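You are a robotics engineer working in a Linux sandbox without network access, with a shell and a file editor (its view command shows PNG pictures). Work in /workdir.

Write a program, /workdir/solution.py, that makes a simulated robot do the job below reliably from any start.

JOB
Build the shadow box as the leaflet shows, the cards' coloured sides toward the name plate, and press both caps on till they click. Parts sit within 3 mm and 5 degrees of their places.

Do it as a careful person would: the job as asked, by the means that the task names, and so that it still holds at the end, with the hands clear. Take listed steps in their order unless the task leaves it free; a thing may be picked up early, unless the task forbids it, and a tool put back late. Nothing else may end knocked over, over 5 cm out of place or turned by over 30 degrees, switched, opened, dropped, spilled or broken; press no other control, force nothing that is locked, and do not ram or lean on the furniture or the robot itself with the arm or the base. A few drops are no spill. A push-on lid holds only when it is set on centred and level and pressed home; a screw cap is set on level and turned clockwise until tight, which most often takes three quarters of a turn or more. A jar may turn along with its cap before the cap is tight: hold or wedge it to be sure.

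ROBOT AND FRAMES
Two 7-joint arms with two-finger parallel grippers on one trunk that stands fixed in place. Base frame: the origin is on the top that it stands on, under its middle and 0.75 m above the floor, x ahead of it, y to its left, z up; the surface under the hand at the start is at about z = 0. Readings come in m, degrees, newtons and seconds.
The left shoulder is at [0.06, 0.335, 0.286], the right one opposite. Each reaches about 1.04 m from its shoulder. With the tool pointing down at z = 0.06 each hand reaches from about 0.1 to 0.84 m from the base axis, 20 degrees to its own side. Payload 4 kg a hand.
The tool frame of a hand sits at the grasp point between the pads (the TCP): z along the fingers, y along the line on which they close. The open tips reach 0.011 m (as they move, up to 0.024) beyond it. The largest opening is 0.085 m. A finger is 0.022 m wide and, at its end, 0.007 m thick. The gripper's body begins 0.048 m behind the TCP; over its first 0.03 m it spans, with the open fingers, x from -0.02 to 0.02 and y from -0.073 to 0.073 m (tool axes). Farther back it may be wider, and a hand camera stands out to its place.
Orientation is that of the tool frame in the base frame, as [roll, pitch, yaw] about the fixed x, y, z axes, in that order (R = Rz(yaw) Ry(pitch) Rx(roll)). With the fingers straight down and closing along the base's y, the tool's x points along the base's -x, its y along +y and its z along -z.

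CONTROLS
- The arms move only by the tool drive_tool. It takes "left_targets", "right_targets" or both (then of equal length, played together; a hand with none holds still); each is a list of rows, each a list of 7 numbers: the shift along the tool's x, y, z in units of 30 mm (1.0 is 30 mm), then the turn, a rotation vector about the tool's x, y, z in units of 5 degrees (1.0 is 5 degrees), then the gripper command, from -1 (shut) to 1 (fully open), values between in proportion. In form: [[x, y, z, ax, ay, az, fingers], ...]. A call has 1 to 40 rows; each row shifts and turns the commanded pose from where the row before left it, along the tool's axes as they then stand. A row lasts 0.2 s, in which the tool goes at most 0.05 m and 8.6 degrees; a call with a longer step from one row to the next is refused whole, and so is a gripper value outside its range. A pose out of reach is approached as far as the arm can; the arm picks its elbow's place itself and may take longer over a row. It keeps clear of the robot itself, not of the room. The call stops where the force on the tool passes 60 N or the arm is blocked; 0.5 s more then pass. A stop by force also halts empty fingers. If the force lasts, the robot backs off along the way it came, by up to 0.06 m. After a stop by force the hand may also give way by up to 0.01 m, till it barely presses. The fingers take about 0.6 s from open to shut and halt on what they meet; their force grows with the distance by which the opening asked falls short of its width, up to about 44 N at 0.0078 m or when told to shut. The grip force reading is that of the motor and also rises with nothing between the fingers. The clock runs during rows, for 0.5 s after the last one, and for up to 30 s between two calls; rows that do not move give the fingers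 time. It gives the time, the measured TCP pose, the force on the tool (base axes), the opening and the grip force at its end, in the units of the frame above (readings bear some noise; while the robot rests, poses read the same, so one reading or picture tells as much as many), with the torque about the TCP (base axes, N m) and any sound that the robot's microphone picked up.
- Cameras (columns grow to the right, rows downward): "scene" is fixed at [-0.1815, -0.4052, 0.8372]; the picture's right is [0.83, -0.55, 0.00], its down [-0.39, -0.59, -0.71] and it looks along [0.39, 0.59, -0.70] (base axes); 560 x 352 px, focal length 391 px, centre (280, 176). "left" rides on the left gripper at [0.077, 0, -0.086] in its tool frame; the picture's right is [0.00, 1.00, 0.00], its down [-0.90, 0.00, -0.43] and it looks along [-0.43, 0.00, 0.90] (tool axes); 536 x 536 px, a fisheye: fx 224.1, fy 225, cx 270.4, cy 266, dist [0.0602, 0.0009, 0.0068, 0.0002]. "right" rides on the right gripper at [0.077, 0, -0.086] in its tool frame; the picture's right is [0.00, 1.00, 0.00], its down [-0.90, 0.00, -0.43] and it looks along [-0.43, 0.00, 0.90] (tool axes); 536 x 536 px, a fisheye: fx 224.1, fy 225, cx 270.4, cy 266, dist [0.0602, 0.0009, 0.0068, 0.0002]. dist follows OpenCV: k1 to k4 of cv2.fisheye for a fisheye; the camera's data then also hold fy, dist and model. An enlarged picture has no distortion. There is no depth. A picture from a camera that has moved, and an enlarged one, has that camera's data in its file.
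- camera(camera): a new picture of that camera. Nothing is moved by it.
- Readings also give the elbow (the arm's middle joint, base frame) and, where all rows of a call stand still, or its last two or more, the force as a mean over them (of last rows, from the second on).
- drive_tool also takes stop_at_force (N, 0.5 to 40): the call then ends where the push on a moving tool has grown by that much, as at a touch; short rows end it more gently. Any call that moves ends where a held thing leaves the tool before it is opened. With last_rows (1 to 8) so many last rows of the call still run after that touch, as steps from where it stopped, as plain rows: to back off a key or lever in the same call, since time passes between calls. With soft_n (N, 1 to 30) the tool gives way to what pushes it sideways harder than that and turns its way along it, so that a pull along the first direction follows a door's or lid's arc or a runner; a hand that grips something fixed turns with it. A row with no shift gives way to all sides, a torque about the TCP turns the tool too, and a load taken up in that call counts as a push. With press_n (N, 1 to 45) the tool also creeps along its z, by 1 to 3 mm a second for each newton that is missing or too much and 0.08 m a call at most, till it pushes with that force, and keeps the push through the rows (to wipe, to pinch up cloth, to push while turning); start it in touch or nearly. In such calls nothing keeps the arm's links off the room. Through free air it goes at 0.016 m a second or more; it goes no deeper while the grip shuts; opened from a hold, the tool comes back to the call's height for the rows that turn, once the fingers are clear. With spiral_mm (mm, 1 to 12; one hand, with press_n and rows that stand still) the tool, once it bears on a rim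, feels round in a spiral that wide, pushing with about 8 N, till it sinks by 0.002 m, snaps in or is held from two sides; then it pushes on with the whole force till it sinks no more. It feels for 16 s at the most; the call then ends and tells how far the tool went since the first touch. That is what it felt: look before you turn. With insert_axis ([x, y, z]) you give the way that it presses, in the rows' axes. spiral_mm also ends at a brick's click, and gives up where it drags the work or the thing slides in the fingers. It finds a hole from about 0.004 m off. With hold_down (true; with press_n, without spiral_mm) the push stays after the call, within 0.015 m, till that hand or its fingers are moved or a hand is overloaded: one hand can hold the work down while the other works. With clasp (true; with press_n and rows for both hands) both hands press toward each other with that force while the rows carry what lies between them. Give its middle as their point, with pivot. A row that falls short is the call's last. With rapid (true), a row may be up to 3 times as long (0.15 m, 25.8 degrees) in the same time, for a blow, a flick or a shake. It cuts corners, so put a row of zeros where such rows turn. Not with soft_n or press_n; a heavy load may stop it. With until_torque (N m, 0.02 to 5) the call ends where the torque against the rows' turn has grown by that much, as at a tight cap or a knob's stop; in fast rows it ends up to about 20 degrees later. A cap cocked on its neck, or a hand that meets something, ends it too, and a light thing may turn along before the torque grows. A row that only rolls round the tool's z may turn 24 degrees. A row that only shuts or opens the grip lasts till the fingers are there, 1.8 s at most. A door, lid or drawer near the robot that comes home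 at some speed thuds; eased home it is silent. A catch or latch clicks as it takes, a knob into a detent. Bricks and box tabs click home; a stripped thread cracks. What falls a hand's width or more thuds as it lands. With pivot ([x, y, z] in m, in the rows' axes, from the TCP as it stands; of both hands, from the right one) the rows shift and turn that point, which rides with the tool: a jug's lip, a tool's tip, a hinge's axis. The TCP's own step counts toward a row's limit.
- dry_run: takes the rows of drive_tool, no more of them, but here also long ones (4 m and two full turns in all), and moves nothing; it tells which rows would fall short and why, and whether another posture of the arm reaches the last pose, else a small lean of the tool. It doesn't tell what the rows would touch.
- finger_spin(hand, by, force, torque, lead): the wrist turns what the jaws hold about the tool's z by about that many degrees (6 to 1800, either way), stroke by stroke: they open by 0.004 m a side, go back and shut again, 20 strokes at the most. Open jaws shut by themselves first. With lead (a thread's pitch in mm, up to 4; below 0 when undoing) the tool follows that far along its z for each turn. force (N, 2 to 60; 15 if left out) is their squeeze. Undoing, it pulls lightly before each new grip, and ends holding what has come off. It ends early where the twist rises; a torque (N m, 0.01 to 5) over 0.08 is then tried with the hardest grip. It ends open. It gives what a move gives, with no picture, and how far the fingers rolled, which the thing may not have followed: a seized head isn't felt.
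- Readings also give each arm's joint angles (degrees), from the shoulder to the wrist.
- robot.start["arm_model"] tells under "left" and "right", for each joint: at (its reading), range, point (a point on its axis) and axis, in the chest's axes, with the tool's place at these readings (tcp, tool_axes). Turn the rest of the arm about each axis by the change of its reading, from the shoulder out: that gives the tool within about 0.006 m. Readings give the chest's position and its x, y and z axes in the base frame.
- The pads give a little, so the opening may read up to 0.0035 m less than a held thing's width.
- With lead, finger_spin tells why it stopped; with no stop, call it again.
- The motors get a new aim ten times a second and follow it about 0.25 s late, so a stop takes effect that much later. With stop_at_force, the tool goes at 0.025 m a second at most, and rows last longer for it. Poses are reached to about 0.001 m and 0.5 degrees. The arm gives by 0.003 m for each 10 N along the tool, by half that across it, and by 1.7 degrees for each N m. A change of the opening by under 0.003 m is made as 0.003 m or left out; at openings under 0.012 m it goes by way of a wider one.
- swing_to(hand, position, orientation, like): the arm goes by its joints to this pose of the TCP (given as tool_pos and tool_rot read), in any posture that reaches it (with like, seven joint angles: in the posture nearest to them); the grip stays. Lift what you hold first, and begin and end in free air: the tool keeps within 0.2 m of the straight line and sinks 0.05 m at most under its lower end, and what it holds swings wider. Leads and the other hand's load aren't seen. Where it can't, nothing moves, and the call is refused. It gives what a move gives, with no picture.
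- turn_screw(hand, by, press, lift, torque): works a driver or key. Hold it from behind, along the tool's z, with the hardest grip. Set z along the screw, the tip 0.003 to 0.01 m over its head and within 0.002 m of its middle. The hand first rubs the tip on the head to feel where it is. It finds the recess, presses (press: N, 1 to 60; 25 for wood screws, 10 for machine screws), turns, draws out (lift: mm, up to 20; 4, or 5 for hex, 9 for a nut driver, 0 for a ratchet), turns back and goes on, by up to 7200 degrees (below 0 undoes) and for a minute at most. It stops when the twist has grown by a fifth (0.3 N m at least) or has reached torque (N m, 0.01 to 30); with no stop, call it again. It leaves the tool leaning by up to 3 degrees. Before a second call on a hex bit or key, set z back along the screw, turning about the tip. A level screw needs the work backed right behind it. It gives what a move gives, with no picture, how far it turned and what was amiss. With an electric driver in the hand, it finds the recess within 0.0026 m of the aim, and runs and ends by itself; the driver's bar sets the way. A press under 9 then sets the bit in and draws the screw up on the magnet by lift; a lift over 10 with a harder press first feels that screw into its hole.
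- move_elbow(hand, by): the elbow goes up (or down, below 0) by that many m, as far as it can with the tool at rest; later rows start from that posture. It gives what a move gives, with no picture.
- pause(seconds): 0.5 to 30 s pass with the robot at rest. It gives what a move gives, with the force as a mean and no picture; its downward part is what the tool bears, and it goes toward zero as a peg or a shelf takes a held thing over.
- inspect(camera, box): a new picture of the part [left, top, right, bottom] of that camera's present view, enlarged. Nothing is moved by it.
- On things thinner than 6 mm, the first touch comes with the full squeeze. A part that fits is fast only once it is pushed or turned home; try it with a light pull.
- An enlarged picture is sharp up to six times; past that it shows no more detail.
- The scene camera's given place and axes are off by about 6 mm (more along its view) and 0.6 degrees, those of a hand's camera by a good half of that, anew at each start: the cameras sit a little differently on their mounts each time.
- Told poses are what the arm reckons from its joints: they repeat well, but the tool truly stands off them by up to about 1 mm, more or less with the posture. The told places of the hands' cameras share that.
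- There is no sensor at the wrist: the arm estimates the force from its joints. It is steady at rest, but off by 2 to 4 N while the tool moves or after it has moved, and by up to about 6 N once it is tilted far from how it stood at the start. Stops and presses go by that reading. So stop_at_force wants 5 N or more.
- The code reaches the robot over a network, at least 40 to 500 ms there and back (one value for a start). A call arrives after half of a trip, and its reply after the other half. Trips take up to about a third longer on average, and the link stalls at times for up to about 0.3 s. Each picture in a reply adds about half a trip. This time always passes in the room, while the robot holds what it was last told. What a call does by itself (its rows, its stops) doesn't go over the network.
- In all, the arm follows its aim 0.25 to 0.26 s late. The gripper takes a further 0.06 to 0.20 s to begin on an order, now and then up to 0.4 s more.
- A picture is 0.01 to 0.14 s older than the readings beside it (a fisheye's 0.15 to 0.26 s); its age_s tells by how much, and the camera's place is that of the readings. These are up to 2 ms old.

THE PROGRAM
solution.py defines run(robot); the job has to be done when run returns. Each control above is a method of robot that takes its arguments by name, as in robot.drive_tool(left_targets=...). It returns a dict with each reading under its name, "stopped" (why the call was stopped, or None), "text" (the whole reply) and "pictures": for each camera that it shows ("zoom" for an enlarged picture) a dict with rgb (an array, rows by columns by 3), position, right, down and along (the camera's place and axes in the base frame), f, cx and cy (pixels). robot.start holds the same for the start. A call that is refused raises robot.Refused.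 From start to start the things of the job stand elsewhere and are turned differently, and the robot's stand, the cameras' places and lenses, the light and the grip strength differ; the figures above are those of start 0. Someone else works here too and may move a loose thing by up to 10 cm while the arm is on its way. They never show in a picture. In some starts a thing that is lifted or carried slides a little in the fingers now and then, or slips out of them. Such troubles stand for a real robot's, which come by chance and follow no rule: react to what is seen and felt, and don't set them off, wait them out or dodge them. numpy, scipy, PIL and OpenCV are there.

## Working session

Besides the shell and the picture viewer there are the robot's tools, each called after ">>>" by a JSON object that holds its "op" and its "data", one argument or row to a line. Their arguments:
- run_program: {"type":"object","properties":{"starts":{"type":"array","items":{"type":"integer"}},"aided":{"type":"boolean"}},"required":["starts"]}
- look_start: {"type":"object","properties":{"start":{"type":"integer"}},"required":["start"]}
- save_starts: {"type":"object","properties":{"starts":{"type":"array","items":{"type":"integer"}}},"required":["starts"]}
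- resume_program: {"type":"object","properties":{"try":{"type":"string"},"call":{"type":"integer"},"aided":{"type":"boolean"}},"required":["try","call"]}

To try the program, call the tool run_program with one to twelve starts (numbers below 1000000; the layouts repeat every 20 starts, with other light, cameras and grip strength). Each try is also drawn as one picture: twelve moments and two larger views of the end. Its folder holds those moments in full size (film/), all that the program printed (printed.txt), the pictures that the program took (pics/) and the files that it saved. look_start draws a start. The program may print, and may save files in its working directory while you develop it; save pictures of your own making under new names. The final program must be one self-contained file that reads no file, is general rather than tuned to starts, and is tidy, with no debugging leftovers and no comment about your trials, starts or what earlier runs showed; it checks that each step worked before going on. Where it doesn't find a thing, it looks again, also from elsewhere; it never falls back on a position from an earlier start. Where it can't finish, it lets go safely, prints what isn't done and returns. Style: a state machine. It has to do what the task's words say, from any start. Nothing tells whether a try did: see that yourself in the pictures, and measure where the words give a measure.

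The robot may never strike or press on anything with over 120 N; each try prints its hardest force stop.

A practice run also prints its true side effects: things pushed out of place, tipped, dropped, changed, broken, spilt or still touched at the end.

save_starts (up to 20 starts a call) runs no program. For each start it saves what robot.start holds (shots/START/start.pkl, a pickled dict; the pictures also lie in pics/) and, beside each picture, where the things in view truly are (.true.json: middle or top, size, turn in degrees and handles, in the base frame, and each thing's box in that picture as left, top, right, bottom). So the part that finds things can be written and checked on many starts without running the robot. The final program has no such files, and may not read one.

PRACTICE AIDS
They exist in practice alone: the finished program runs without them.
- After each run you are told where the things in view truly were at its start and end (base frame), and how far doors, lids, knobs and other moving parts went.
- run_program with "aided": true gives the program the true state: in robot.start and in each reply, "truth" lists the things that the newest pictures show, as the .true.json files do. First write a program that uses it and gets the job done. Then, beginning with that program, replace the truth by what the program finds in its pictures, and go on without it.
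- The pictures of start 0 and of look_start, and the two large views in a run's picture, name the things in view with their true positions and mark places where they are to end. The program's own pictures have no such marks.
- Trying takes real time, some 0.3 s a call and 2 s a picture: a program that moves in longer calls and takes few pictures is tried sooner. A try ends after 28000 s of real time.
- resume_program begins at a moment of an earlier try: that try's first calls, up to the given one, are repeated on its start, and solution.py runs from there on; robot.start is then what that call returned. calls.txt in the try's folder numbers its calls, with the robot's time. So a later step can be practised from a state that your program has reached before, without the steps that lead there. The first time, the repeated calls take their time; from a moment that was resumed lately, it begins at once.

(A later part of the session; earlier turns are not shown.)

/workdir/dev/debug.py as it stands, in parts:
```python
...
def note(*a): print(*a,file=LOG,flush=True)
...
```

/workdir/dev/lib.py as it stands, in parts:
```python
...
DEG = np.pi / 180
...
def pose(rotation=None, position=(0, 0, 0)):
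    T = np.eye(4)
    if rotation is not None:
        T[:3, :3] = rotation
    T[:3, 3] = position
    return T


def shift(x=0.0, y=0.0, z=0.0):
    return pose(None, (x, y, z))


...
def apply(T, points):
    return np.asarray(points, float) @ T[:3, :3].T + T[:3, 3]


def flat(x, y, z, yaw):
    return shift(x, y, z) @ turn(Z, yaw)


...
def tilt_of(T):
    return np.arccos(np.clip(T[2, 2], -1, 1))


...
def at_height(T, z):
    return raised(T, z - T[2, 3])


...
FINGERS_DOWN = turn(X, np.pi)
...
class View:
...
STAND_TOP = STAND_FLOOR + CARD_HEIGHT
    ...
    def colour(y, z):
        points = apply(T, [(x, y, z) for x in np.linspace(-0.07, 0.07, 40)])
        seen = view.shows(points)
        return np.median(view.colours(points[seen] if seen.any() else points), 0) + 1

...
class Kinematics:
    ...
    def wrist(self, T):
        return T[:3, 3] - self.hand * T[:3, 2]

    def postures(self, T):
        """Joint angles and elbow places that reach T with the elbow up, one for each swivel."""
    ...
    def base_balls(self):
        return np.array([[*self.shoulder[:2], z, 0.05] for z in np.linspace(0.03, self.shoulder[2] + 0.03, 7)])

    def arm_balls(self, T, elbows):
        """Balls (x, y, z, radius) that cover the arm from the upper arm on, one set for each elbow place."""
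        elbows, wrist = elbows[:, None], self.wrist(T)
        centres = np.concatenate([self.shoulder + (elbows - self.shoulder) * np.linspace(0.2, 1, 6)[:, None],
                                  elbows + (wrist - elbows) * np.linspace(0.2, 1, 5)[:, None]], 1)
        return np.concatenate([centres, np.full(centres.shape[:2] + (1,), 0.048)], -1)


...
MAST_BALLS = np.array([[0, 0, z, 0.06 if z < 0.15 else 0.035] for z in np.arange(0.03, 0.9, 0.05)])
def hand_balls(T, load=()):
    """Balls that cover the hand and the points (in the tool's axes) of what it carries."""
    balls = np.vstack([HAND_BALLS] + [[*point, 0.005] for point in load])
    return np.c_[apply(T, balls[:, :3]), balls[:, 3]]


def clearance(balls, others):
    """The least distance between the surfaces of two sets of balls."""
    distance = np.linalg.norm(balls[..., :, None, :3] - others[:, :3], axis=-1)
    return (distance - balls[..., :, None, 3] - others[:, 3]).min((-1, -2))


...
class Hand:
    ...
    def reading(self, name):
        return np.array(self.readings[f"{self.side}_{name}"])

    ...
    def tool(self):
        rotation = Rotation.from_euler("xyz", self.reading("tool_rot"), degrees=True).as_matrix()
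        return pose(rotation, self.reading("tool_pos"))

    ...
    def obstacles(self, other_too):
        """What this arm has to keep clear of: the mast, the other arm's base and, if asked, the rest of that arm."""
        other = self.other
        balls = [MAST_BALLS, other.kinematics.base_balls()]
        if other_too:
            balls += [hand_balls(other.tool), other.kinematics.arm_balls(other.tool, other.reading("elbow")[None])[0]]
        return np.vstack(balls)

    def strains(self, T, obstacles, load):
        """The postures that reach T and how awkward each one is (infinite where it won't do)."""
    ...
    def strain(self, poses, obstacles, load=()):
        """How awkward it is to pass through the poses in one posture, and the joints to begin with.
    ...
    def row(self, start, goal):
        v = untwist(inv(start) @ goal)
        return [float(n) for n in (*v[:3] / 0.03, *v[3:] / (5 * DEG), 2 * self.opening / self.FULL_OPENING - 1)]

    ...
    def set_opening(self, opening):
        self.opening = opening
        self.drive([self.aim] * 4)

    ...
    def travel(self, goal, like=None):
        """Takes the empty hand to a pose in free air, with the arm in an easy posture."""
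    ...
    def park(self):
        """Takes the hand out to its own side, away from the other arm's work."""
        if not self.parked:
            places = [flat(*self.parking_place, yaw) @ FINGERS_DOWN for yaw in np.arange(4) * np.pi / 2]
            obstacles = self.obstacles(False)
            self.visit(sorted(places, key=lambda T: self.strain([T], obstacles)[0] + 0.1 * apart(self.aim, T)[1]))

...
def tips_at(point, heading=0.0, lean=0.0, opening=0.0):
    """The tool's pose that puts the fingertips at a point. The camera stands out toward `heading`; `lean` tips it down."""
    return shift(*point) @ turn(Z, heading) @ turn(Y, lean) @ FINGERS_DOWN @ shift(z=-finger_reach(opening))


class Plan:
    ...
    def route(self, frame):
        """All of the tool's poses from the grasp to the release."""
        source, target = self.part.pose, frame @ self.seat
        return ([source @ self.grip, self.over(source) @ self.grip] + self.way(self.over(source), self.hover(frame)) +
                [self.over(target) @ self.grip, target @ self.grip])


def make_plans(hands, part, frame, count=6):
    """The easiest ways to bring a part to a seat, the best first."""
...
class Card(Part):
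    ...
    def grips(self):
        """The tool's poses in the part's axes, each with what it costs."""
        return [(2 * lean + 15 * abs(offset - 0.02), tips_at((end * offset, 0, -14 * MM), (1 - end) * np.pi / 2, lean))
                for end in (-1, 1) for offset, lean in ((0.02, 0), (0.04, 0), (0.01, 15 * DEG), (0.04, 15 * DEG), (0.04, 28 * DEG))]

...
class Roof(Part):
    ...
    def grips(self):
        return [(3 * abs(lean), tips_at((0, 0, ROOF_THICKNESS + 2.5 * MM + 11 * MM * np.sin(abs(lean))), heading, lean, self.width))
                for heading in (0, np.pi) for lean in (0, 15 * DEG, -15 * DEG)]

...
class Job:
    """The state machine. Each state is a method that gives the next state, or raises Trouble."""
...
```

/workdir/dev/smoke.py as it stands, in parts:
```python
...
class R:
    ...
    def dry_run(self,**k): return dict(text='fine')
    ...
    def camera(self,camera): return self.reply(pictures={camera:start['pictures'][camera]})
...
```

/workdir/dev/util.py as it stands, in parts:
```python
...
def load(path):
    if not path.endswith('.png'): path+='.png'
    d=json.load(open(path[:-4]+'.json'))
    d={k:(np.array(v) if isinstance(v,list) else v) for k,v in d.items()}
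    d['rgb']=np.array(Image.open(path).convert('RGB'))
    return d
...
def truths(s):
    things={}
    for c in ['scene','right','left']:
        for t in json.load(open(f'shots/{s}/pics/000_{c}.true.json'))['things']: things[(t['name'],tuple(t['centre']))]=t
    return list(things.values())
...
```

```bash
cd /workdir && cat dev/debug.py dev/exp4.py dev/smoke.py dev/lg.py dev/show.py dev/util.py dev/t_plan.py dev/build.sh; cat /tmp/t.py; ls runs shots
```

```text
# ---- development only
import pickle, time, traceback
S6=np.array([1e3,1e3,1e3,57.3,57.3,57.3])
np.set_printoptions(suppress=True,linewidth=170,precision=2)
VIEWS=[]; TAG=['']; LOG=open('log.txt','w'); JOB=[None]
def note(*a): print(*a,file=LOG,flush=True)
def thing(r,name): return [t for t in r['truth'] if t['name']==name]
_look=Hand.look
def look(self,points=None):
    v=_look(self,points); j=JOB[0]
    VIEWS.append(dict(side=self.side,pose=v.pose,tool=v.tool,gap=v.gap,tag=TAG[0],f=v.focal[0],clock=self.readings['clock'],
        job=dict(frame=j.frame,part={k:x for k,x in vars(j.part).items() if k not in('twin','seats')} if j.open_parts else None,seat=j.plan.seat if j.plan else None) if j else None, grip=j.plan.grip if j and j.plan else None))
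    VIEWS[-1]=pickle.loads(pickle.dumps(VIEWS[-1]))
    note('   view',len(VIEWS)-1,self.side); pickle.dump(VIEWS,open('views.pkl','wb')); return v
Hand.look=look
def spy(name,show):
    f=globals()[name]
    def g(*a,**k):
        r=f(*a,**k); note('   ',name,*show(r,*a,**k)); return r
    globals()[name]=g
#spy('fit_outline',lambda r,views,outline,start,*a,**k:(getattr(outline,'__name__',''),untwist(inv(start)@r[0])*S6,round(r[1],2)))
spy('search',lambda r,*a,**k:[(round(float(s),2),T[:2,3]*1e3,round(yaw_of(T)/DEG)) for s,T in r])
spy('solve_mount',lambda r,told,frame,tools,sights:(untwist(inv(told)@r[0])*S6,r[1][:2,3]*1e3,round(yaw_of(r[1])/DEG,2),[untwist(inv(r[1]@shift(z=WALL_TOP))@t@r[0]@s@shift(z=WALL_TOP))*S6 for t,s in zip(tools,sights)] if len(tools)==4 else ''))
spy('make_plans',lambda r,*a:(len(r),[(p.hand.side,untwist(p.grip@FINGERS_DOWN)*S6,round(p.spin/DEG),p.detour) for p in r[:1]]))
_drive=Hand.drive
def drive(self,poses,**o):
    h=self.heard; r=_drive(self,poses,**o)
    if r or o or self.heard[len(h):]: note('    drive',self.side,o,r and r[:90],'F',self.reading('contact_force'),'gap',self.gap,'err',untwist(inv(poses[-1])@self.tool)*S6,self.heard[len(h):])
    return r
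Hand.drive=drive
spy('lock_roof',lambda r,*a:(None if r is None else untwist(r)*S6,))
spy('lock_cap',lambda r,*a:(None if r is None else untwist(r)*S6,))
SKIP=0
def step(state):
    job=JOB[0]; TAG[0]=state.__name__; note(TAG[0],job.part.name if job.open_parts else '',job.hands[0].readings['clock'])
def run(robot):
    job=Job(robot); JOB[0]=job
    for c in job.cards[:SKIP]: c.fitted=True
    job.run()
"""Runs solution.py's state machine on a fake robot; perception runs on junk pictures and its results are overridden."""
import sys,pickle,os,random,time; sys.path.insert(0,'/workdir/dev'); sys.path.insert(0,'/workdir')
os.chdir('/workdir'); from util import truths
s=int(sys.argv[1]) if len(sys.argv)>1 else 8; P=float(sys.argv[2]) if len(sys.argv)>2 else 0
random.seed(int(sys.argv[3]) if len(sys.argv)>3 else 0)
start=pickle.load(open(f'shots/{s}/start.pkl','rb')); TR=truths(s); os.makedirs('/tmp/smoke',exist_ok=True); os.chdir('/tmp/smoke')
import solution as L; from solution import *
g=lambda n:[t for t in TR if n in t['name']]
f=g('frame')[0]; FRAME=flat(*f['centre'][:2],0,f['yaw']*DEG)@shift(y=0.011)
CARDS={n:flat(*g(n+' ')[0]['centre'][:2],STAND_TOP,g(n+' ')[0]['yaw']*DEG) for n in CARD_NAMES if n not in('gold','teal')}
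for n,k in(('gold','gold window'),('teal','teal ridge')): CARDS[n]=flat(*g(k)[0]['centre'][:2],STAND_TOP,g(k)[0]['yaw']*DEG)
ROOF=flat(*g('frosted')[0]['centre'][:2],ROOF_REST,g('frosted')[0]['yaw']*DEG)
CAPS=[shift(*t['centre'])@(turn(Z,0.05)@turn(X,np.pi/2) if t['centre'][2]<0.0095 else np.eye(4))@shift(z=-0.01) for t in g('pin cap')]
JOBS=[]; init=Job.__init__
def ini(self,r): init(self,r); JOBS.append(self)
Job.__init__=ini
bad=lambda:random.random()<P
class R:
    class Refused(Exception): pass
    def __init__(self):
        self.start=start; self.T={h:pose(Rotation.from_euler('xyz',start[h+'_tool_rot'],degrees=True).as_matrix(),start[h+'_tool_pos']) for h in('left','right')}; self.gap={'left':.085,'right':.085}
    def reply(self,**k):
        r=dict(stopped=None,text='',clock=0,pictures={}); r.update(k)
        for h,T in self.T.items(): r.update({h+'_tool_pos':T[:3,3].tolist(),h+'_tool_rot':Rotation.from_matrix(T[:3,:3]).as_euler('xyz',degrees=True).tolist(),h+'_finger_gap':self.gap[h]})
        for h in JOBS[0].hands:
            e=h.kinematics.postures(self.T[h.side])[1]
            if len(e): r[h.side+'_elbow']=e[len(e)//2].tolist()
        return r
    def drive_tool(self,left_targets=None,right_targets=None,**o):
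        h='left' if left_targets else 'right'; rows=left_targets or right_targets; assert 1<=len(rows)<=40
        stop='stopped by force' if 'stop_at_force' in o and bad() else None
        for r in rows[:1] if stop else rows:
            r=np.array(r); assert np.linalg.norm(r[:3])*.03<=.05 and np.linalg.norm(r[3:6])*5<=8.6 and abs(r[6])<=1,r
            self.T[h]=self.T[h]@twist(np.r_[r[:3]*.03,r[3:6]*5*DEG]); j=JOBS[0]
            self.gap[h]=max((r[6]+1)/2*.085,j.part.width if j.open_parts and j.part.held is not None and not (r[6]==-1 and self.gap[h]==0) else 0)
        if rows[-1][6]==-1 and random.random()<P/6: self.gap[h]=0; stop='the held thing left'
        return self.reply(stopped=stop,**({'heard':'snap'} if 'press_n' in o and not bad() else {}))
    def dry_run(self,**k): return dict(text='fine')
    def pause(self,**k): return self.reply()
    def swing_to(self,hand,position,orientation,like): self.T[hand]=pose(Rotation.from_euler('xyz',orientation,degrees=True).as_matrix(),position); return self.reply()
    def camera(self,camera): return self.reply(pictures={camera:start['pictures'][camera]})
    def inspect(self,camera,box): assert box[2]>box[0] and box[3]>box[1],box; return self.reply(pictures={'zoom':start['pictures'][camera]})
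seen=set()
def over(name,fn):
    orig=getattr(L,name)
    def w(*a,**k):
        key=(name,sys._getframe(1).f_code.co_name)
        if key not in seen: seen.add(key); orig(*a,**k)
        return fn(*a,**k)
    setattr(L,name,w)
def srch(view,layers,yaws,area,count=1,cell=0):
    if layers is L.FRAME_LAYERS: return [(1,FRAME)]
    if layers is L.CAP_LAYERS: return [(1,levelled(c,0)) for c in CAPS]
    if layers[0][1]=='line': return [(1,levelled(CARDS['gold'],0))]
    return [(1,levelled(ROOF,0))]
def rs(views,place):
    n=min(CARDS,key=lambda n:apart(CARDS[n],place)[0]); return np.array([0 if m==n else 5. for m in CARD_NAMES]),[CARDS[n]]*7
over('search',srch); over('read_slot',rs)
over('fit_outline',lambda v,o,st,*a,**k:(st,0.0 if bad() else 1.0))
over('fit_top_edge',lambda v,gs,*a:(gs,0.0 if bad() else 1.0)); over('card_miss',lambda *a:0.0)
over('fit_held_card',lambda v,gs,*a:(gs,0.0 if bad() else 1.0))
over('lock_frame',lambda *a,**k:None if bad() else FRAME); over('lock_roof',lambda *a,**k:None if bad() else ROOF)
over('lock_cap',lambda v,sp,*a,**k:None if bad() else min(CAPS,key=lambda c:np.linalg.norm(c[:2,3]-sp[:2])))
t=time.time(); L.run(R()); print('smoke ok',round(time.time()-t))
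import sys,re
L=open(f'/workdir/runs/{sys.argv[1]}/log.txt').read().split('\n'); t0,t1=float(sys.argv[2]),float(sys.argv[3]); t=0; tb=False; out=[]
for l in L:
    if l.startswith('Traceback'): tb=True
    if tb:
        if 'Trouble:' in l and not l.startswith(' '): tb=False; l='!! '+l.split('Trouble:')[1][:90]
        else: continue
    m=re.match(r'^[a-z_]+ [a-z]+( [a-z]+)? ([\d.]+)$',l)
    if m and not l.startswith(('gap','short','press')): t=float(m.group(2))
    if l.startswith('next_part') or not l.strip() or not t0<=t<=t1: continue
    if l.startswith('    drive') and ' None F' in l and 'snap' not in l and len(sys.argv)<5: continue
    if l.startswith('   view'): out[-1:]=[(out[-1] if out else '')+' v'+l.split()[1]]; continue
    l=re.sub(r'(\.\d\d)\d+',r'\1',l); l=re.sub(r' +',' ',l).replace('the force on the tool changed by as much as was asked','force').replace('array','')
    out.append(l[:200])
print('\n'.join(out))
import sys,pickle,glob,os,json; sys.path.insert(0,'dev')
from util import *; import lib
# show.py run cols size view-indices...
V=views_of('runs/'+sys.argv[1],lib); cols=int(sys.argv[2]); size=int(sys.argv[3])
ims=[cv2.resize(V[int(i)].image[...,:3],(size,size),interpolation=cv2.INTER_AREA) for i in sys.argv[4:]]
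while len(ims)%cols: ims.append(ims[0]*0)
save('/tmp/m.png',np.vstack([np.hstack(ims[i:i+cols]) for i in range(0,len(ims),cols)]))
import json,glob,numpy as np,cv2
from PIL import Image
def load(path):
    if not path.endswith('.png'): path+='.png'
    d=json.load(open(path[:-4]+'.json'))
    d={k:(np.array(v) if isinstance(v,list) else v) for k,v in d.items()}
    d['rgb']=np.array(Image.open(path).convert('RGB'))
    return d
def save(path,im): Image.fromarray(np.clip(im,0,255).astype(np.uint8)).save(path)
def bundle(V,Ts,g,free,model,reaches,lib,pose_sigma=None,tol=0.4):
    """joint fit of geometry g[free] (mm) and one pose per view"""
    MM=1e-3; nf=len(free); g=g.copy(); Ts=list(Ts)
    for reach in reaches:
        M=[]
        for v,T in zip(V,Ts):
            eye=lib.apply(lib.inv(T),v.eye); found,normal,good=lib.find_edges(v,T,model(g,eye),reach*MM); M.append((eye,found,normal,good))
        for it in range(4):
            N=nf+6*len(V); A=np.eye(N)*1e-3; b=np.zeros(N); allr=[]
            for i,(v,T,(eye,found,normal,good)) in enumerate(zip(V,Ts,M)):
                def res(x):
                    gg=g.copy(); gg[free]+=x[:nf]
                    return np.sum((v.project(lib.apply(T@lib.twist(x[nf:]*MM),model(gg,eye)[:,:3]))-found)*normal,-1)[good]
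                r=res(np.zeros(nf+6)); J=np.column_stack([(res(e*1e-3)-r)/1e-3 for e in np.eye(nf+6)])
                w=1/(1+(r/(tol*max(1,reach)))**2); idx=np.r_[np.arange(nf),nf+6*i+np.arange(6)]
                A[np.ix_(idx,idx)]+=J.T@(J*w[:,None]); b[idx]+=J.T@(w*r); allr.append(r)
            x=-np.linalg.solve(A,b); g[free]+=x[:nf]; Ts=[T@lib.twist(x[nf+6*i:][:6]*MM) for i,T in enumerate(Ts)]
        print(reach,g.round(2).tolist(),np.median(np.abs(np.concatenate(allr))).round(3))
    return g,Ts
def truths(s):
    things={}
    for c in ['scene','right','left']:
        for t in json.load(open(f'shots/{s}/pics/000_{c}.true.json'))['things']: things[(t['name'],tuple(t['centre']))]=t
    return list(things.values())
def views_of(run,lib,tag=None):
    import pickle,os
    meta=pickle.load(open(run+'/views.pkl','rb'))
    fs=[f for f in sorted(glob.glob(run+'/pics/*.png')) if not os.path.basename(f).startswith('000_')]
    out=[];j=0
    for m in meta:
        while True:
            f=fs[j]; j+=1; d=json.load(open(f[:-4]+'.json'))
            if np.linalg.norm(np.array(d['position'])-m['pose'][:3,3])<0.015 and ('f' not in m or abs(m['f']-d['f'])<0.2) and not (m['tag']!='over' and 'dist' in d and 'f' not in m): break
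        if tag is None or m['tag'].startswith(tag):
            v=lib.View(load(f),m['pose'],m['tool'],m['gap']); v.tag=m['tag']; v.file=f; v.meta=m; out.append(v)
    return out
def overlay(v,pts,scale=2,crop=None):
    im=cv2.resize(v.image[...,:3],None,fx=scale,fy=scale,interpolation=cv2.INTER_CUBIC).clip(0,255).astype(np.uint8).copy()
    for p in v.project(pts): cv2.circle(im,tuple(int(round(x)) for x in np.clip((p+0.5)*scale-0.5,-9,9999)),1,(0,255,0) ,-1)
    return im
import sys,pickle,time; sys.path.insert(0,'dev')
from util import *; from lib import *; import lib
S6=np.array([1e3,1e3,1e3,57.3,57.3,57.3]); np.set_printoptions(suppress=True,linewidth=170,precision=0)
class R: pass
for s in range(20):
    r=R(); r.start=pickle.load(open(f'shots/{s}/start.pkl','rb')); job=Job(r); T=truths(s)
    g=lambda n:[t for t in T if n in t['name']]
    f=g('frame')[0]; frame=flat(*f['centre'][:2],0,f['yaw']*DEG)@shift(y=0.011)
    st=g('card stand'); job.room.parts_end=max(st[0]['centre'][0]+0.15,frame[0,3]+0.1)
    out=[]
    items=[(job.roof,flat(*t['centre'][:2],ROOF_REST,t['yaw']*DEG)) for t in g('frosted')[:1]]
    caps=[]
    for t in g('pin cap'):
        if t['centre'][2]<0.0095: caps.append(shift(*t['centre'])@turn(Z,0.05)@turn(X,np.pi/2)@shift(z=-0.01))
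        else: caps.append(shift(*t['centre'])@shift(z=-0.01))
    for c,p in zip(job.caps,caps): c.pose=p
    items+=list(zip(job.caps,caps))
    for part,p in items:
      part.pose=p; job.room.parts_end=max(job.room.parts_end,p[0,3]+0.04); seats=part.seats
      for sub in ([seats] if part is job.roof else [seats[:6],seats[6:]]):
        part.seats=sub; t=time.time(); P=make_plans(job.hands,part,frame)
        if not P: out.append(f'{part.name[:4]} NONE'); continue
        pl=P[0]; sr=pl.hand.strain(pl.route(frame),pl.hand.obstacles(False))[0]
        out.append(f"{part.name[:4]} {pl.hand.side[0]} l{tilt_of(pl.grip@FINGERS_DOWN)/DEG:.0f} s{sr:.1f} n{len(P)}")
    print(s,' | '.join(out),f'{time.time()-t:.1f}')
#!/bin/bash
# build.sh [extra files...]: concatenates the sources into solution.py
cd /workdir; cat src/[0-9]*.py "$@" > solution.py
import sys,pickle,time; sys.path.insert(0,'dev')
from util import *; from lib import *; import lib
S6=np.array([1e3,1e3,1e3,57.3,57.3,57.3]); np.set_printoptions(suppress=True,linewidth=170,precision=0)
class R: pass
for s in range(20):
    r=R(); r.start=pickle.load(open(f'shots/{s}/start.pkl','rb')); job=Job(r); T=truths(s)
    g=lambda n:[t for t in T if n in t['name']]
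    f=g('frame')[0]; frame=flat(*f['centre'][:2],0,f['yaw']*DEG)@shift(y=0.011)
    st=g('card stand'); job.room.parts_end=max(st[0]['centre'][0]+0.15,frame[0,3]+0.1); out=[]
    for c in job.cards:
        t=[t for t in g(c.colour+' ') if 'card' in t['name']][0]; c.pose=flat(*t['centre'][:2],STAND_TOP,t['yaw']*DEG)
        P=make_plans(job.hands,c,frame); pl=P[0]; h=pl.hand; sr=h.strain(pl.route(frame),h.obstacles(False))[0]
        if sr>0.25 or h.side=='right' or tilt_of(pl.grip@FINGERS_DOWN)>.1:
            Tt=c.pose@pl.grip; j,e=h.kinematics.postures(Tt); k=h.strains(Tt,h.obstacles(False),())[1].argmin()
            out.append(f"{c.colour[:3]} {h.side[0]} l{tilt_of(pl.grip@FINGERS_DOWN)/DEG:.0f} s{sr:.1f} c{clearance(h.kinematics.arm_balls(Tt,e),h.obstacles(False))[k]*1e3:.0f}/{clearance(hand_balls(Tt),h.obstacles(False))*1e3:.0f}")
    print(s,' | '.join(out))
runs:
002_start0
003_start0
004_start0
005_start8
006_start8
007_start2
008_start10
009_start1
009_start9
010_start0
010_start1
010_start2
011_start0
011_start1
011_start2
011_start3
011_start4
011_start5
012_start0
012_start1
012_start12
012_start8
013_start8
014_start0
014_start1
014_start12
014_start14
014_start19
014_start2
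014_start5
014_start8
015_start0
015_start1
015_start12
015_start19
015_start5
015_start8

shots:
0
1
10
11
12
13
14
15
16
17
18
19
2
3
4
5
6
7
8
9
```

```bash
cd /workdir && cat > /tmp/t2.py <<'EOF'
import sys,pickle,time; sys.path.insert(0,'dev')
from util import *
for s in range(20):
    T=truths(s); g=lambda n:[t for t in T if n in t['name']]
    f=g('frame')[0]; st=g('card stand')[0]; 
    red=[t for t in g('red ') if 'card' in t['name']][0]
    print(s,'frame',np.round(f['centre'][:2],3),round(f['yaw']),'stand',np.round(st['centre'][:2],3),round(st['yaw']),'red',np.round(red['centre'][:2],3),'yaws',[round([t for t in g(c+' ') if 'card' in t['name']][0]['yaw']) for c in 'red teal pink gold orange purple blue'.split()])
r=pickle.load(open('shots/17/start.pkl','rb')); print(r['arm_model']['left']['point'][:2], r['arm_model']['left']['range'])
EOF
python /tmp/t2.py; ls shots/17/pics
```

```text
0 frame [0.217 0.128] 79 stand [0.275 0.428] -84 red [0.168 0.416] yaws [-84, -84, -84, -84, -84, -84, -84]
1 frame [ 0.216 -0.051] -68 stand [0.331 0.201] -86 red [0.223 0.193] yaws [-86, -86, -86, -86, -86, -86, -86]
2 frame [0.217 0.053] -104 stand [0.275 0.312] -80 red [0.168 0.294] yaws [-80, -80, -80, -80, -80, -80, -80]
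3 frame [0.237 0.045] -57 stand [0.278 0.304] -83 red [0.171 0.291] yaws [-83, -83, -83, -83, -83, -83, -83]
4 frame [ 0.195 -0.021] -145 stand [0.329 0.259] -84 red [0.221 0.248] yaws [-84, -84, -84, -84, -84, -84, -84]
5 frame [ 0.199 -0.059] 170 stand [0.274 0.203] -94 red [0.167 0.211] yaws [-94, -94, -94, -94, -94, -94, -94]
6 frame [ 0.274 -0.01 ] 132 stand [0.277 0.276] -83 red [0.17  0.262] yaws [-83, -83, -83, -83, -83, -83, -83]
7 frame [0.276 0.057] 168 stand [0.374 0.369] -73 red [0.271 0.337] yaws [-73, -73, -73, -73, -73, -73, -73]
8 frame [ 0.203 -0.003] 146 stand [0.276 0.255] -89 red [0.168 0.252] yaws [-89, -89, -89, -89, -89, -89, -89]
9 frame [0.213 0.045] 4 stand [0.278 0.298] -96 red [0.171 0.309] yaws [-96, -96, -96, -96, -96, -96, -96]
10 frame [0.253 0.025] 85 stand [0.275 0.274] -101 red [0.169 0.294] yaws [-101, -101, -101, -101, -101, -101, -101]
11 frame [0.242 0.058] -162 stand [0.277 0.314] -98 red [0.17  0.328] yaws [-98, -98, -98, -98, -98, -98, -98]
12 frame [0.199 0.053] -90 stand [0.277 0.314] -91 red [0.169 0.317] yaws [-91, -91, -91, -91, -91, -91, -91]
13 frame [0.315 0.002] 11 stand [0.325 0.268] -97 red [0.218 0.281] yaws [-97, -97, -97, -97, -97, -97, -97]
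14 frame [0.276 0.068] 77 stand [0.378 0.285] -90 red [0.27  0.285] yaws [-90, -90, -90, -90, -90, -90, -90]
15 frame [ 0.265 -0.083] -98 stand [0.375 0.18 ] -103 red [0.27  0.204] yaws [-103, -103, -103, -103, -103, -103, -103]
16 frame [ 0.2   -0.005] -111 stand [0.271 0.236] -93 red [0.163 0.242] yaws [-93, -93, -93, -93, -93, -93, -93]
17 frame [ 0.346 -0.061] 82 stand [0.377 0.169] -88 red [0.269 0.166] yaws [-88, -88, -88, -88, -88, -88, -88]
18 frame [0.178 0.145] -108 stand [0.278 0.42 ] -82 red [0.171 0.405] yaws [-82, -82, -82, -82, -82, -82, -82]
19 frame [0.208 0.141] 158 stand [0.273 0.424] -75 red [0.169 0.396] yaws [-75, -75, -75, -75, -75, -75, -75]
[[0.06, 0.33, -0.1283], [0.0612, 0.3352, 0.0]] [[-175.0, 175.0], [-126.0, 126.0], [-175.0, 175.0], [2.0, 145.0], [-175.0, 175.0], [-117.0, 117.0], [-175.0, 175.0]]
000_left.json
000_left.png
000_left.true.json
000_right.json
000_right.png
000_right.true.json
000_scene.json
000_scene.png
000_scene.true.json
```

View /workdir/shots/17/pics/000_scene.png

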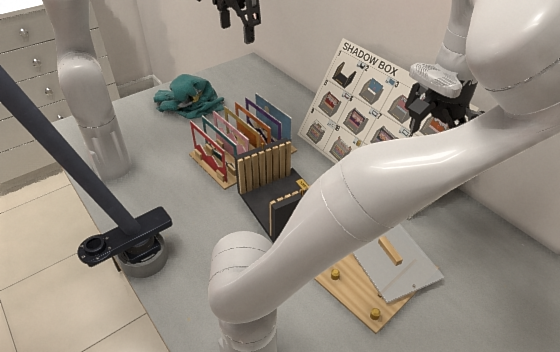

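```bash
cd /workdir && dev/build.sh && (cat solution.py; echo "def note(*a): pass"; echo "S6=np.array([1e3,1e3,1e3,57.3,57.3,57.3])") > dev/lib.py && cat > dev/t_cardplan.py <<'EOF'
import sys,pickle,time; sys.path.insert(0,'dev')
from util import *; from lib import *; import lib
S6=np.array([1e3,1e3,1e3,57.3,57.3,57.3]); np.set_printoptions(suppress=True,linewidth=170,precision=0)
class R: pass
def setup(s):
    r=R(); r.start=pickle.load(open(f'shots/{s}/start.pkl','rb')); job=Job(r); T=truths(s)
    g=lambda n:[t for t in T if n in t['name']]
    f=g('frame')[0]; frame=flat(*f['centre'][:2],0,f['yaw']*DEG)@shift(y=0.011)
    st=g('card stand'); job.room.parts_end=max(st[0]['centre'][0]+0.15,frame[0,3]+0.1)
    for c in job.cards:
        t=[t for t in g(c.colour+' ') if 'card' in t['name']][0]; c.pose=flat(*t['centre'][:2],STAND_TOP,t['yaw']*DEG)
    return job,frame
if __name__=='__main__':
  for s in (map(int,sys.argv[1:]) if len(sys.argv)>1 else range(20)):
    job,frame=setup(s); out=[]; t0=time.time()
    for c in job.cards:
        P=make_plans(job.hands,c,frame)
        if not P: out.append(c.colour+' NONE'); continue
        pl=P[0]; h=pl.hand; sr=h.strain(pl.route(frame),h.obstacles(False))[0]
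        if sr>0.25 or h.side=='right' or tilt_of(pl.grip@FINGERS_DOWN)>.1:
            Tt=c.pose@pl.grip; j,e=h.kinematics.postures(Tt); k=h.strains(Tt,h.obstacles(False),())[1].argmin()
            eye=apply(pl.grip,h.camera[:3,3])
            out.append(f"{c.colour[:3]} {h.side[0]} l{tilt_of(pl.grip@FINGERS_DOWN)/DEG:.0f} e{eye[0]*1e3:.0f} s{sr:.1f} c{clearance(h.kinematics.arm_balls(Tt,e),h.obstacles(False))[k]*1e3:.0f}/{clearance(hand_balls(Tt),h.obstacles(False))*1e3:.0f} n{len(P)}")
    print(s,' | '.join(out),f'{(time.time()-t0)/7:.1f}s')
EOF
python dev/t_cardplan.py
```

```text
0 blu l l0 e-97 s0.3 c269/482 n6 | pin l l0 e-97 s0.6 c259/395 n5 | red l l15 e-143 s0.4 c267/404 n2 | tea l l15 e-143 s0.1 c270/418 n4 0.1s
1 red r l0 e-98 s0.0 c69/83 n6 | tea r l0 e-98 s0.0 c86/115 n6 0.0s
2 pin r l0 e98 s0.5 c69/72 n6 | red r l0 e98 s0.7 c39/15 n6 | tea l l15 e142 s0.4 c200/200 n6 | gol l l0 e96 s0.4 c253/288 n6 0.1s
3 pin r l0 e96 s0.4 c72/76 n6 | red r l0 e96 s0.7 c40/17 n6 | tea r l0 e96 s0.2 c57/45 n6 | gol l l0 e97 s0.3 c253/282 n6 0.1s
4 red r l0 e-98 s0.0 c63/56 n6 | tea r l0 e98 s0.0 c85/109 n6 0.1s
5 pin r l0 e-96 s0.0 c76/92 n6 | red r l0 e-96 s0.2 c89/34 n6 | tea r l0 e-96 s0.0 c57/63 n6 0.1s
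6 pin r l0 e96 s0.0 c76/86 n6 | red r l0 e96 s0.5 c40/37 n6 | tea r l0 e96 s0.1 c58/59 n6 | gol r l0 e96 s0.1 c91/116 n6 0.1s
7 red l l0 e97 s0.5 c254/304 n6 0.1s
8 blu l l0 e97 s0.3 c251/333 n6 | pin r l0 e97 s0.2 c75/90 n6 | red r l0 e-97 s0.6 c36/10 n6 | tea r l0 e-97 s0.1 c55/39 n6 | gol r l0 e97 s0.1 c93/121 n6 0.1s
9 pin r l0 e96 s0.9 c69/68 n6 | red r l15 e142 s0.8 c110/25 n6 | tea r l15 e142 s0.7 c131/52 n6 | gol l l0 e97 s0.4 c252/261 n6 0.1s
10 pin r l0 e96 s1.0 c127/71 n6 | red r l15 e142 s0.4 c77/29 n6 | tea r l0 e96 s1.0 c98/36 n6 | gol l l0 e97 s0.4 c248/239 n6 0.1s
11 pin l l15 e-143 s0.4 c263/355 n6 | red l l28 e-160 s0.6 c274/345 n4 | tea l l28 e-160 s0.2 c275/357 n6 | gol l l0 e-97 s0.4 c255/329 n6 0.1s
12 pin r l0 e117 s0.5 c71/71 n6 | red r l15 e143 s0.7 c43/24 n6 | tea r l0 e117 s0.6 c55/38 n6 | gol l l0 e96 s0.4 c253/276 n6 0.1s
13 red r l0 e-97 s0.8 c57/44 n6 | tea r l0 e97 s0.6 c79/87 n6 0.1s
14 red r l0 e96 s0.3 c85/103 n6 0.1s
15 red r l0 e-96 s0.0 c94/121 n6 0.0s
16 pin r l0 e-97 s0.0 c73/74 n6 | red r l0 e-97 s0.6 c34/12 n6 | tea r l0 e-97 s0.1 c53/42 n6 | gol r l0 e-97 s0.1 c88/107 n6 0.1s
17  0.1s
18 pin l l0 e-97 s0.6 c258/387 n6 | red NONE | pur l l0 e97 s0.3 c263/415 n6 | teal NONE | gol l l0 e97 s0.6 c259/359 n6 0.0s
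19 pin l l0 e-117 s0.6 c259/395 n6 | red l l28 e-160 s0.1 c279/393 n2 | tea l l15 e-143 s0.4 c266/395 n4 0.0s
```

```bash
cd /workdir && ls runs/015_start8 && python dev/lg.py 015_start8 200 330 | tail -40; grep -n "dry_run" runs/015_start8/calls.txt | tail -5; tail -12 runs/015_start8/calls.txt | cut -c1-300
```

```text
calls.txt
film
film.png
log.txt
pics
printed.txt
solution.py
views.pkl
reach orange card 214.7
 make_plans 6 [('right', ([20., 0., 10., -0., 0., 0.]), 236, 0)]
pick orange card 231.4 v23
card seen [ 0. -1.12 0. 0. 0. 0.25] 1.0 [5. 5. 0.14 3.51 5. 5. 3.02]
gap 0.00
 drive right {} stopped in row 1 (right hand): the held thing left the tool; the commanded pose is now the F [-1.9 0.1 -0.6] gap 0.0 err [ 0.1 0.96 101.9 -0.4 0. -0.48] 
!! the right hand was stopped: stopped in row 1 (right hand): the held thing left the tool; 
look_again orange card 242.8
find_cards orange card 244.7 v24
 search (0.42, ([277.5, 252.5]), 92) v25
 search (0.47, ([275.5, 256.5]), 92) v26
 search (0.47, ([275.5, 256.5]), 92)
[[7.43 7.43 7.43 7.43 7.43]
 [4.61 4.61 1.48 4.61 2.43]
 [0.99 3.22 5. 4.41 2.68]
 [3.32 3.92 3.94 3.94 1.37]
 [8.15 8.15 8.15 7.77 8.15]
 [3.75 3.75 3.75 0.27 1.45]
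 [1.97 0.26 2.8 2.8 2.24]]
reach orange card 271.6
 make_plans 6 [('left', ([20., 0., 10., -0., 0., 0.]), -125, 0)]
pick orange card 281.3 v27
card seen [ 0. -0.27 0. 0. 0. -0.01] 1.0 [5. 4.91 0.07 3.26 5. 5. 3.15]
gap 0.00
carry orange card 291.1
line_up orange card 295.2 v28
frame [-0.75 -0.5 0. 0. 0. -0.29] 0.94 v29
card held [-0.03 -0.05 0.45 0.05 0.44 0.08] 1.0
insert_card orange card 297.5
short 96.40 v30
card held [ 0.32 -0.08 2.2 -0.11 0.14 0.16] 0.95
short 2.54 v31
card seen [0. 0.37 0. 0. 0. 0.02] 0.93 [5. 5. 0.03 3.36 5. 5. 3.18]
reach red card 311.9
 make_plans 6 [('right', ([-20. , -0. , 10. , -0. , -0. , 180.01]), -125, 0)]
!! the right hand can't reach its goal
212:212 578.4 s dry_run
218:218 605.6 s dry_run
222:222 629.3 s dry_run
225:225 631.7 s dry_run
231:231 658.5 s dry_run
220 627.9 s swing_to
221 628.1 s camera
222 629.3 s dry_run
223 631.0 s drive_tool
224 631.2 s inspect
225 631.7 s dry_run
226 633.4 s drive_tool
227 633.6 s inspect
228 636.2 s drive_tool
229 650.4 s swing_to
230 658.2 s swing_to
231 658.5 s dry_run
```

```bash
cd /workdir && cat > /tmp/t3.py <<'EOF'
import sys; sys.path.insert(0,'dev')
from t_cardplan import *
np.set_printoptions(precision=2)
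for s in (8,18):
  job,frame=setup(s); c=job.cards[3]
  for h in job.hands:
    ob=h.obstacles(False)
    for cost,grip in c.grips():
        a=h.strain([c.pose@grip],ob)[0]; b=h.strain([frame@c.seats[0]@grip],ob)[0]
        hb=hand_balls(c.pose@grip)
        if np.isfinite(a) or np.isfinite(b): print(s,h.side,'eye %4.0f lean %2.0f'%(apply(grip,h.camera[:3,3])[0]*1e3,tilt_of(grip@FINGERS_DOWN)/DEG),'src %.2f dst %.2f'%(a,b),'mast %.0f base %.0f'%(clearance(hb,MAST_BALLS)*1e3,clearance(hb,h.other.kinematics.base_balls())*1e3), 'wrist %.0f %.0f'%tuple(np.linalg.norm(h.kinematics.wrist(T@grip)-h.kinematics.shoulder)*1e3 for T in (c.pose,frame@c.seats[0])))
print(h.kinematics.upper,h.kinematics.fore,h.kinematics.hand)
EOF
python /tmp/t3.py
```

```text
8 left eye  -97 lean  0 src inf dst 0.00 mast 216 base 516 wrist 195 417
8 left eye -117 lean  0 src inf dst 0.00 mast 233 base 536 wrist 190 433
8 left eye -113 lean 15 src inf dst 0.00 mast 229 base 536 wrist 177 475
8 left eye -143 lean 15 src inf dst 0.00 mast 255 base 566 wrist 182 501
8 left eye -159 lean 28 src inf dst 0.00 mast 273 base 580 wrist 194 556
8 left eye   97 lean  0 src inf dst 0.00 mast 160 base 422 wrist 211 386
8 left eye  117 lean  0 src inf dst 0.00 mast 149 base 403 wrist 221 372
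8 left eye  113 lean 15 src inf dst 0.23 mast 143 base 398 wrist 249 329
8 left eye  143 lean 15 src 0.35 dst 0.60 mast 127 base 369 wrist 271 311
8 left eye  159 lean 28 src 0.00 dst 1.21 mast 111 base 334 wrist 317 263
8 right eye  -97 lean  0 src 0.64 dst 0.00 mast 216 base 10 wrist 630 378
8 right eye -117 lean  0 src inf dst 0.00 mast 233 base -1 wrist 649 376
8 right eye -113 lean 15 src inf dst 0.00 mast 229 base 2 wrist 701 372
8 right eye -143 lean 15 src inf dst 0.00 mast 255 base -9 wrist 730 376
8 right eye -160 lean 28 src inf dst 0.00 mast 273 base -11 wrist 793 384
8 right eye   97 lean  0 src 0.78 dst 0.00 mast 160 base 39 wrist 592 385
8 right eye  117 lean  0 src 0.68 dst 0.00 mast 149 base 56 wrist 573 390
8 right eye  113 lean 15 src 0.34 dst 0.29 mast 143 base 53 wrist 517 404
8 right eye  143 lean 15 src 0.20 dst 0.88 mast 127 base 79 wrist 489 417
8 right eye  160 lean 28 src 0.00 dst 1.88 mast 111 base 97 wrist 417 445
18 left eye  -97 lean  0 src inf dst 0.40 mast 352 base 667 wrist 209 268
18 left eye -117 lean  0 src inf dst 0.57 mast 370 base 687 wrist 217 260
18 left eye -143 lean 15 src 0.54 dst inf mast 392 base 713 wrist 262 233
18 left eye -159 lean 28 src 0.01 dst inf mast 410 base 730 wrist 304 224
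18 left eye   97 lean  0 src inf dst 0.11 mast 285 base 576 wrist 197 289
18 left eye  117 lean  0 src inf dst 0.03 mast 270 base 557 wrist 194 300
18 left eye  113 lean 15 src inf dst 0.00 mast 268 base 552 wrist 189 332
18 left eye  143 lean 15 src inf dst 0.00 mast 246 base 524 wrist 197 354
18 left eye  159 lean 28 src inf dst 0.11 mast 226 base 489 wrist 215 400
18 right eye  -98 lean  0 src inf dst 0.00 mast 352 base 32 wrist 777 533
18 right eye -118 lean  0 src inf dst 0.00 mast 370 base 47 wrist 796 552
18 right eye -114 lean 15 src inf dst 0.00 mast 365 base 44 wrist 848 603
18 right eye -144 lean 15 src inf dst 0.00 mast 392 base 67 wrist 876 632
18 right eye -160 lean 28 src inf dst 0.39 mast 410 base 84 wrist 940 696
18 right eye   98 lean  0 src inf dst 0.27 mast 285 base 10 wrist 740 495
18 right eye  118 lean  0 src inf dst 0.24 mast 270 base 4 wrist 721 476
18 right eye  114 lean 15 src inf dst 0.07 mast 268 base 6 wrist 667 419
18 right eye  144 lean 15 src inf dst 0.07 mast 246 base 3 wrist 639 392
18 right eye  160 lean 28 src inf dst 0.04 mast 226 base 6 wrist 569 316
0.42081990462905733 0.31430142380519505 0.30950053933924937
```

```bash
cd /workdir && cat > dev/exp5.py <<'EOF'
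def run(robot):
    job=Job(robot); JOB[0]=job; left,right=job.hands
    left.park(); note('left parked',left.tool[:3,3],left.reading('elbow'))
    out=[]
    def probe(hand,T):
        way=[at_height(T,0.3),T]
        rows=[hand.row(a,b) for a,b in zip([hand.aim]+way,way)]
        return robot.dry_run(**{hand.side+'_targets':rows})['text']
    right.opening=0.022
    shown=0
    for heading in (-90,90):
        right.travel(tips_at((0.25,0.2,0.3),heading*DEG)); right.set_opening(0.022)
        for lean in (0,20,-20):
            for y in (0.22,0.26,0.30,0.34,0.38,0.42):
                res=[]
                for x in (0.21,0.19,0.175,0.16,0.145,0.13):
                    T=tips_at((x,y,0.104),heading*DEG,lean*DEG); t=probe(right,T); ok='short' not in t
                    j,e=right.kinematics.postures(T)
                    c=clearance(hand_balls(T),left.kinematics.base_balls())
                    res.append(f"{'ok' if ok else 'NO'}{c*1e3:4.0f}"); out.append((heading,lean,x,y,t))
                    if not ok: break
                note(heading,lean,y,' '.join(res),'' if ok else t[:260])
    right.park()
    for heading in (-90,90):
        left.travel(tips_at((0.3,0.4,0.3),heading*DEG)); left.set_opening(0.022)
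        for lean,y in ((0,0.45),(0,0.25),(20,0.40),(20,0.27)):
            res=[]
            for x in np.arange(0.27,0.1,-0.006):
                T=tips_at((x,y,0.104),heading*DEG,lean*DEG); d=np.linalg.norm(left.kinematics.wrist(T)-left.kinematics.shoulder)
                if d>0.262: continue
                t=probe(left,T); ok='short' not in t; res.append(f"{'ok' if ok else 'NO'}{d*1e3:4.0f}")
                if not ok: break
            note('left',heading,lean,y,' '.join(res),'' if ok else t[:260])
    pickle.dump(out,open('out.pkl','wb'))
EOF
dev/build.sh dev/debug.py dev/exp5.py; python -c "import solution"
```

```text
(no output)
```

>>> {"op": "run_program", "data": {
  "starts": [18]
}}

```text
start 18: the program ran to its end; ended at 80 s after 184 calls; force stops 0; side effects: none; picture: runs/016_start18/film.png
truly, at the start (base frame, m): shadow box frame middle [0.178, 0.145, 0.071], turned -108.0 degrees; blue sky card middle [0.385, 0.434, 0.063], turned -82.0 degrees; pink ridge card middle [0.243, 0.415, 0.063], turned -82.0 degrees; orange ridge card middle [0.314, 0.425, 0.063], turned -82.0 degrees; red ridge card middle [0.171, 0.405, 0.063], turned -82.0 degrees; purple ridge card middle [0.35, 0.429, 0.063], turned -82.0 degrees; teal ridge card middle [0.207, 0.41, 0.063], turned -82.0 degrees; gold window card middle [0.278, 0.42, 0.063], turned -82.0 degrees; frosted roof middle [0.296, -0.13, 0.028], turned -88.0 degrees; gold pin cap middle [0.18, -0.091, 0.018], turned -51.0 degrees; gold pin cap middle [0.189, -0.138, 0.018], turned 172.0 degrees; shadow box leaflet middle [0.536, 0.135, 0.133], turned -92.0 degrees; card stand middle [0.278, 0.42, 0.015], turned -82.0 degrees; teal t-shirt middle [0.275, 0.681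, 0.032], its own corners (two of the hem, then the upper outer ends) [[0.354, 0.685, 0.001], [0.282, 0.677, 0.001], [0.225, 0.779, 0.001], [0.329, 0.604, 0.001]], the middle of its top edge [0.191, 0.704, 0.005], 20% lying open; roof board middle [0.271, -0.131, 0.008], turned -88.0 degrees
truly, at the end (base frame, m): shadow box frame middle [0.178, 0.145, 0.071], turned -108.0 degrees; blue sky card middle [0.385, 0.434, 0.063], turned -82.0 degrees; pink ridge card middle [0.243, 0.415, 0.063], turned -82.0 degrees; orange ridge card middle [0.314, 0.425, 0.063], turned -82.0 degrees; red ridge card middle [0.171, 0.405, 0.063], turned -82.0 degrees; purple ridge card middle [0.35, 0.429, 0.063], turned -82.0 degrees; teal ridge card middle [0.207, 0.41, 0.063], turned -82.0 degrees; gold window card middle [0.278, 0.42, 0.063], turned -82.0 degrees; frosted roof middle [0.296, -0.13, 0.028], turned -88.0 degrees; gold pin cap middle [0.18, -0.091, 0.018], turned -51.0 degrees; gold pin cap middle [0.189, -0.138, 0.018], turned 172.0 degrees; card stand middle [0.278, 0.42, 0.015], turned -82.0 degrees; teal t-shirt middle [0.275, 0.681, 0.032], its own corners (two of the hem, then the upper outer ends) [[0.354, 0.685, 0.001], [0.282, 0.677, 0.001], [0.225, 0.779, 0.001], [0.329, 0.604, 0.001]], the middle of its top edge [0.191, 0.704, 0.005], 20% lying open; shadow box leaflet middle [0.536, 0.135, 0.133], turned -92.0 degrees
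```

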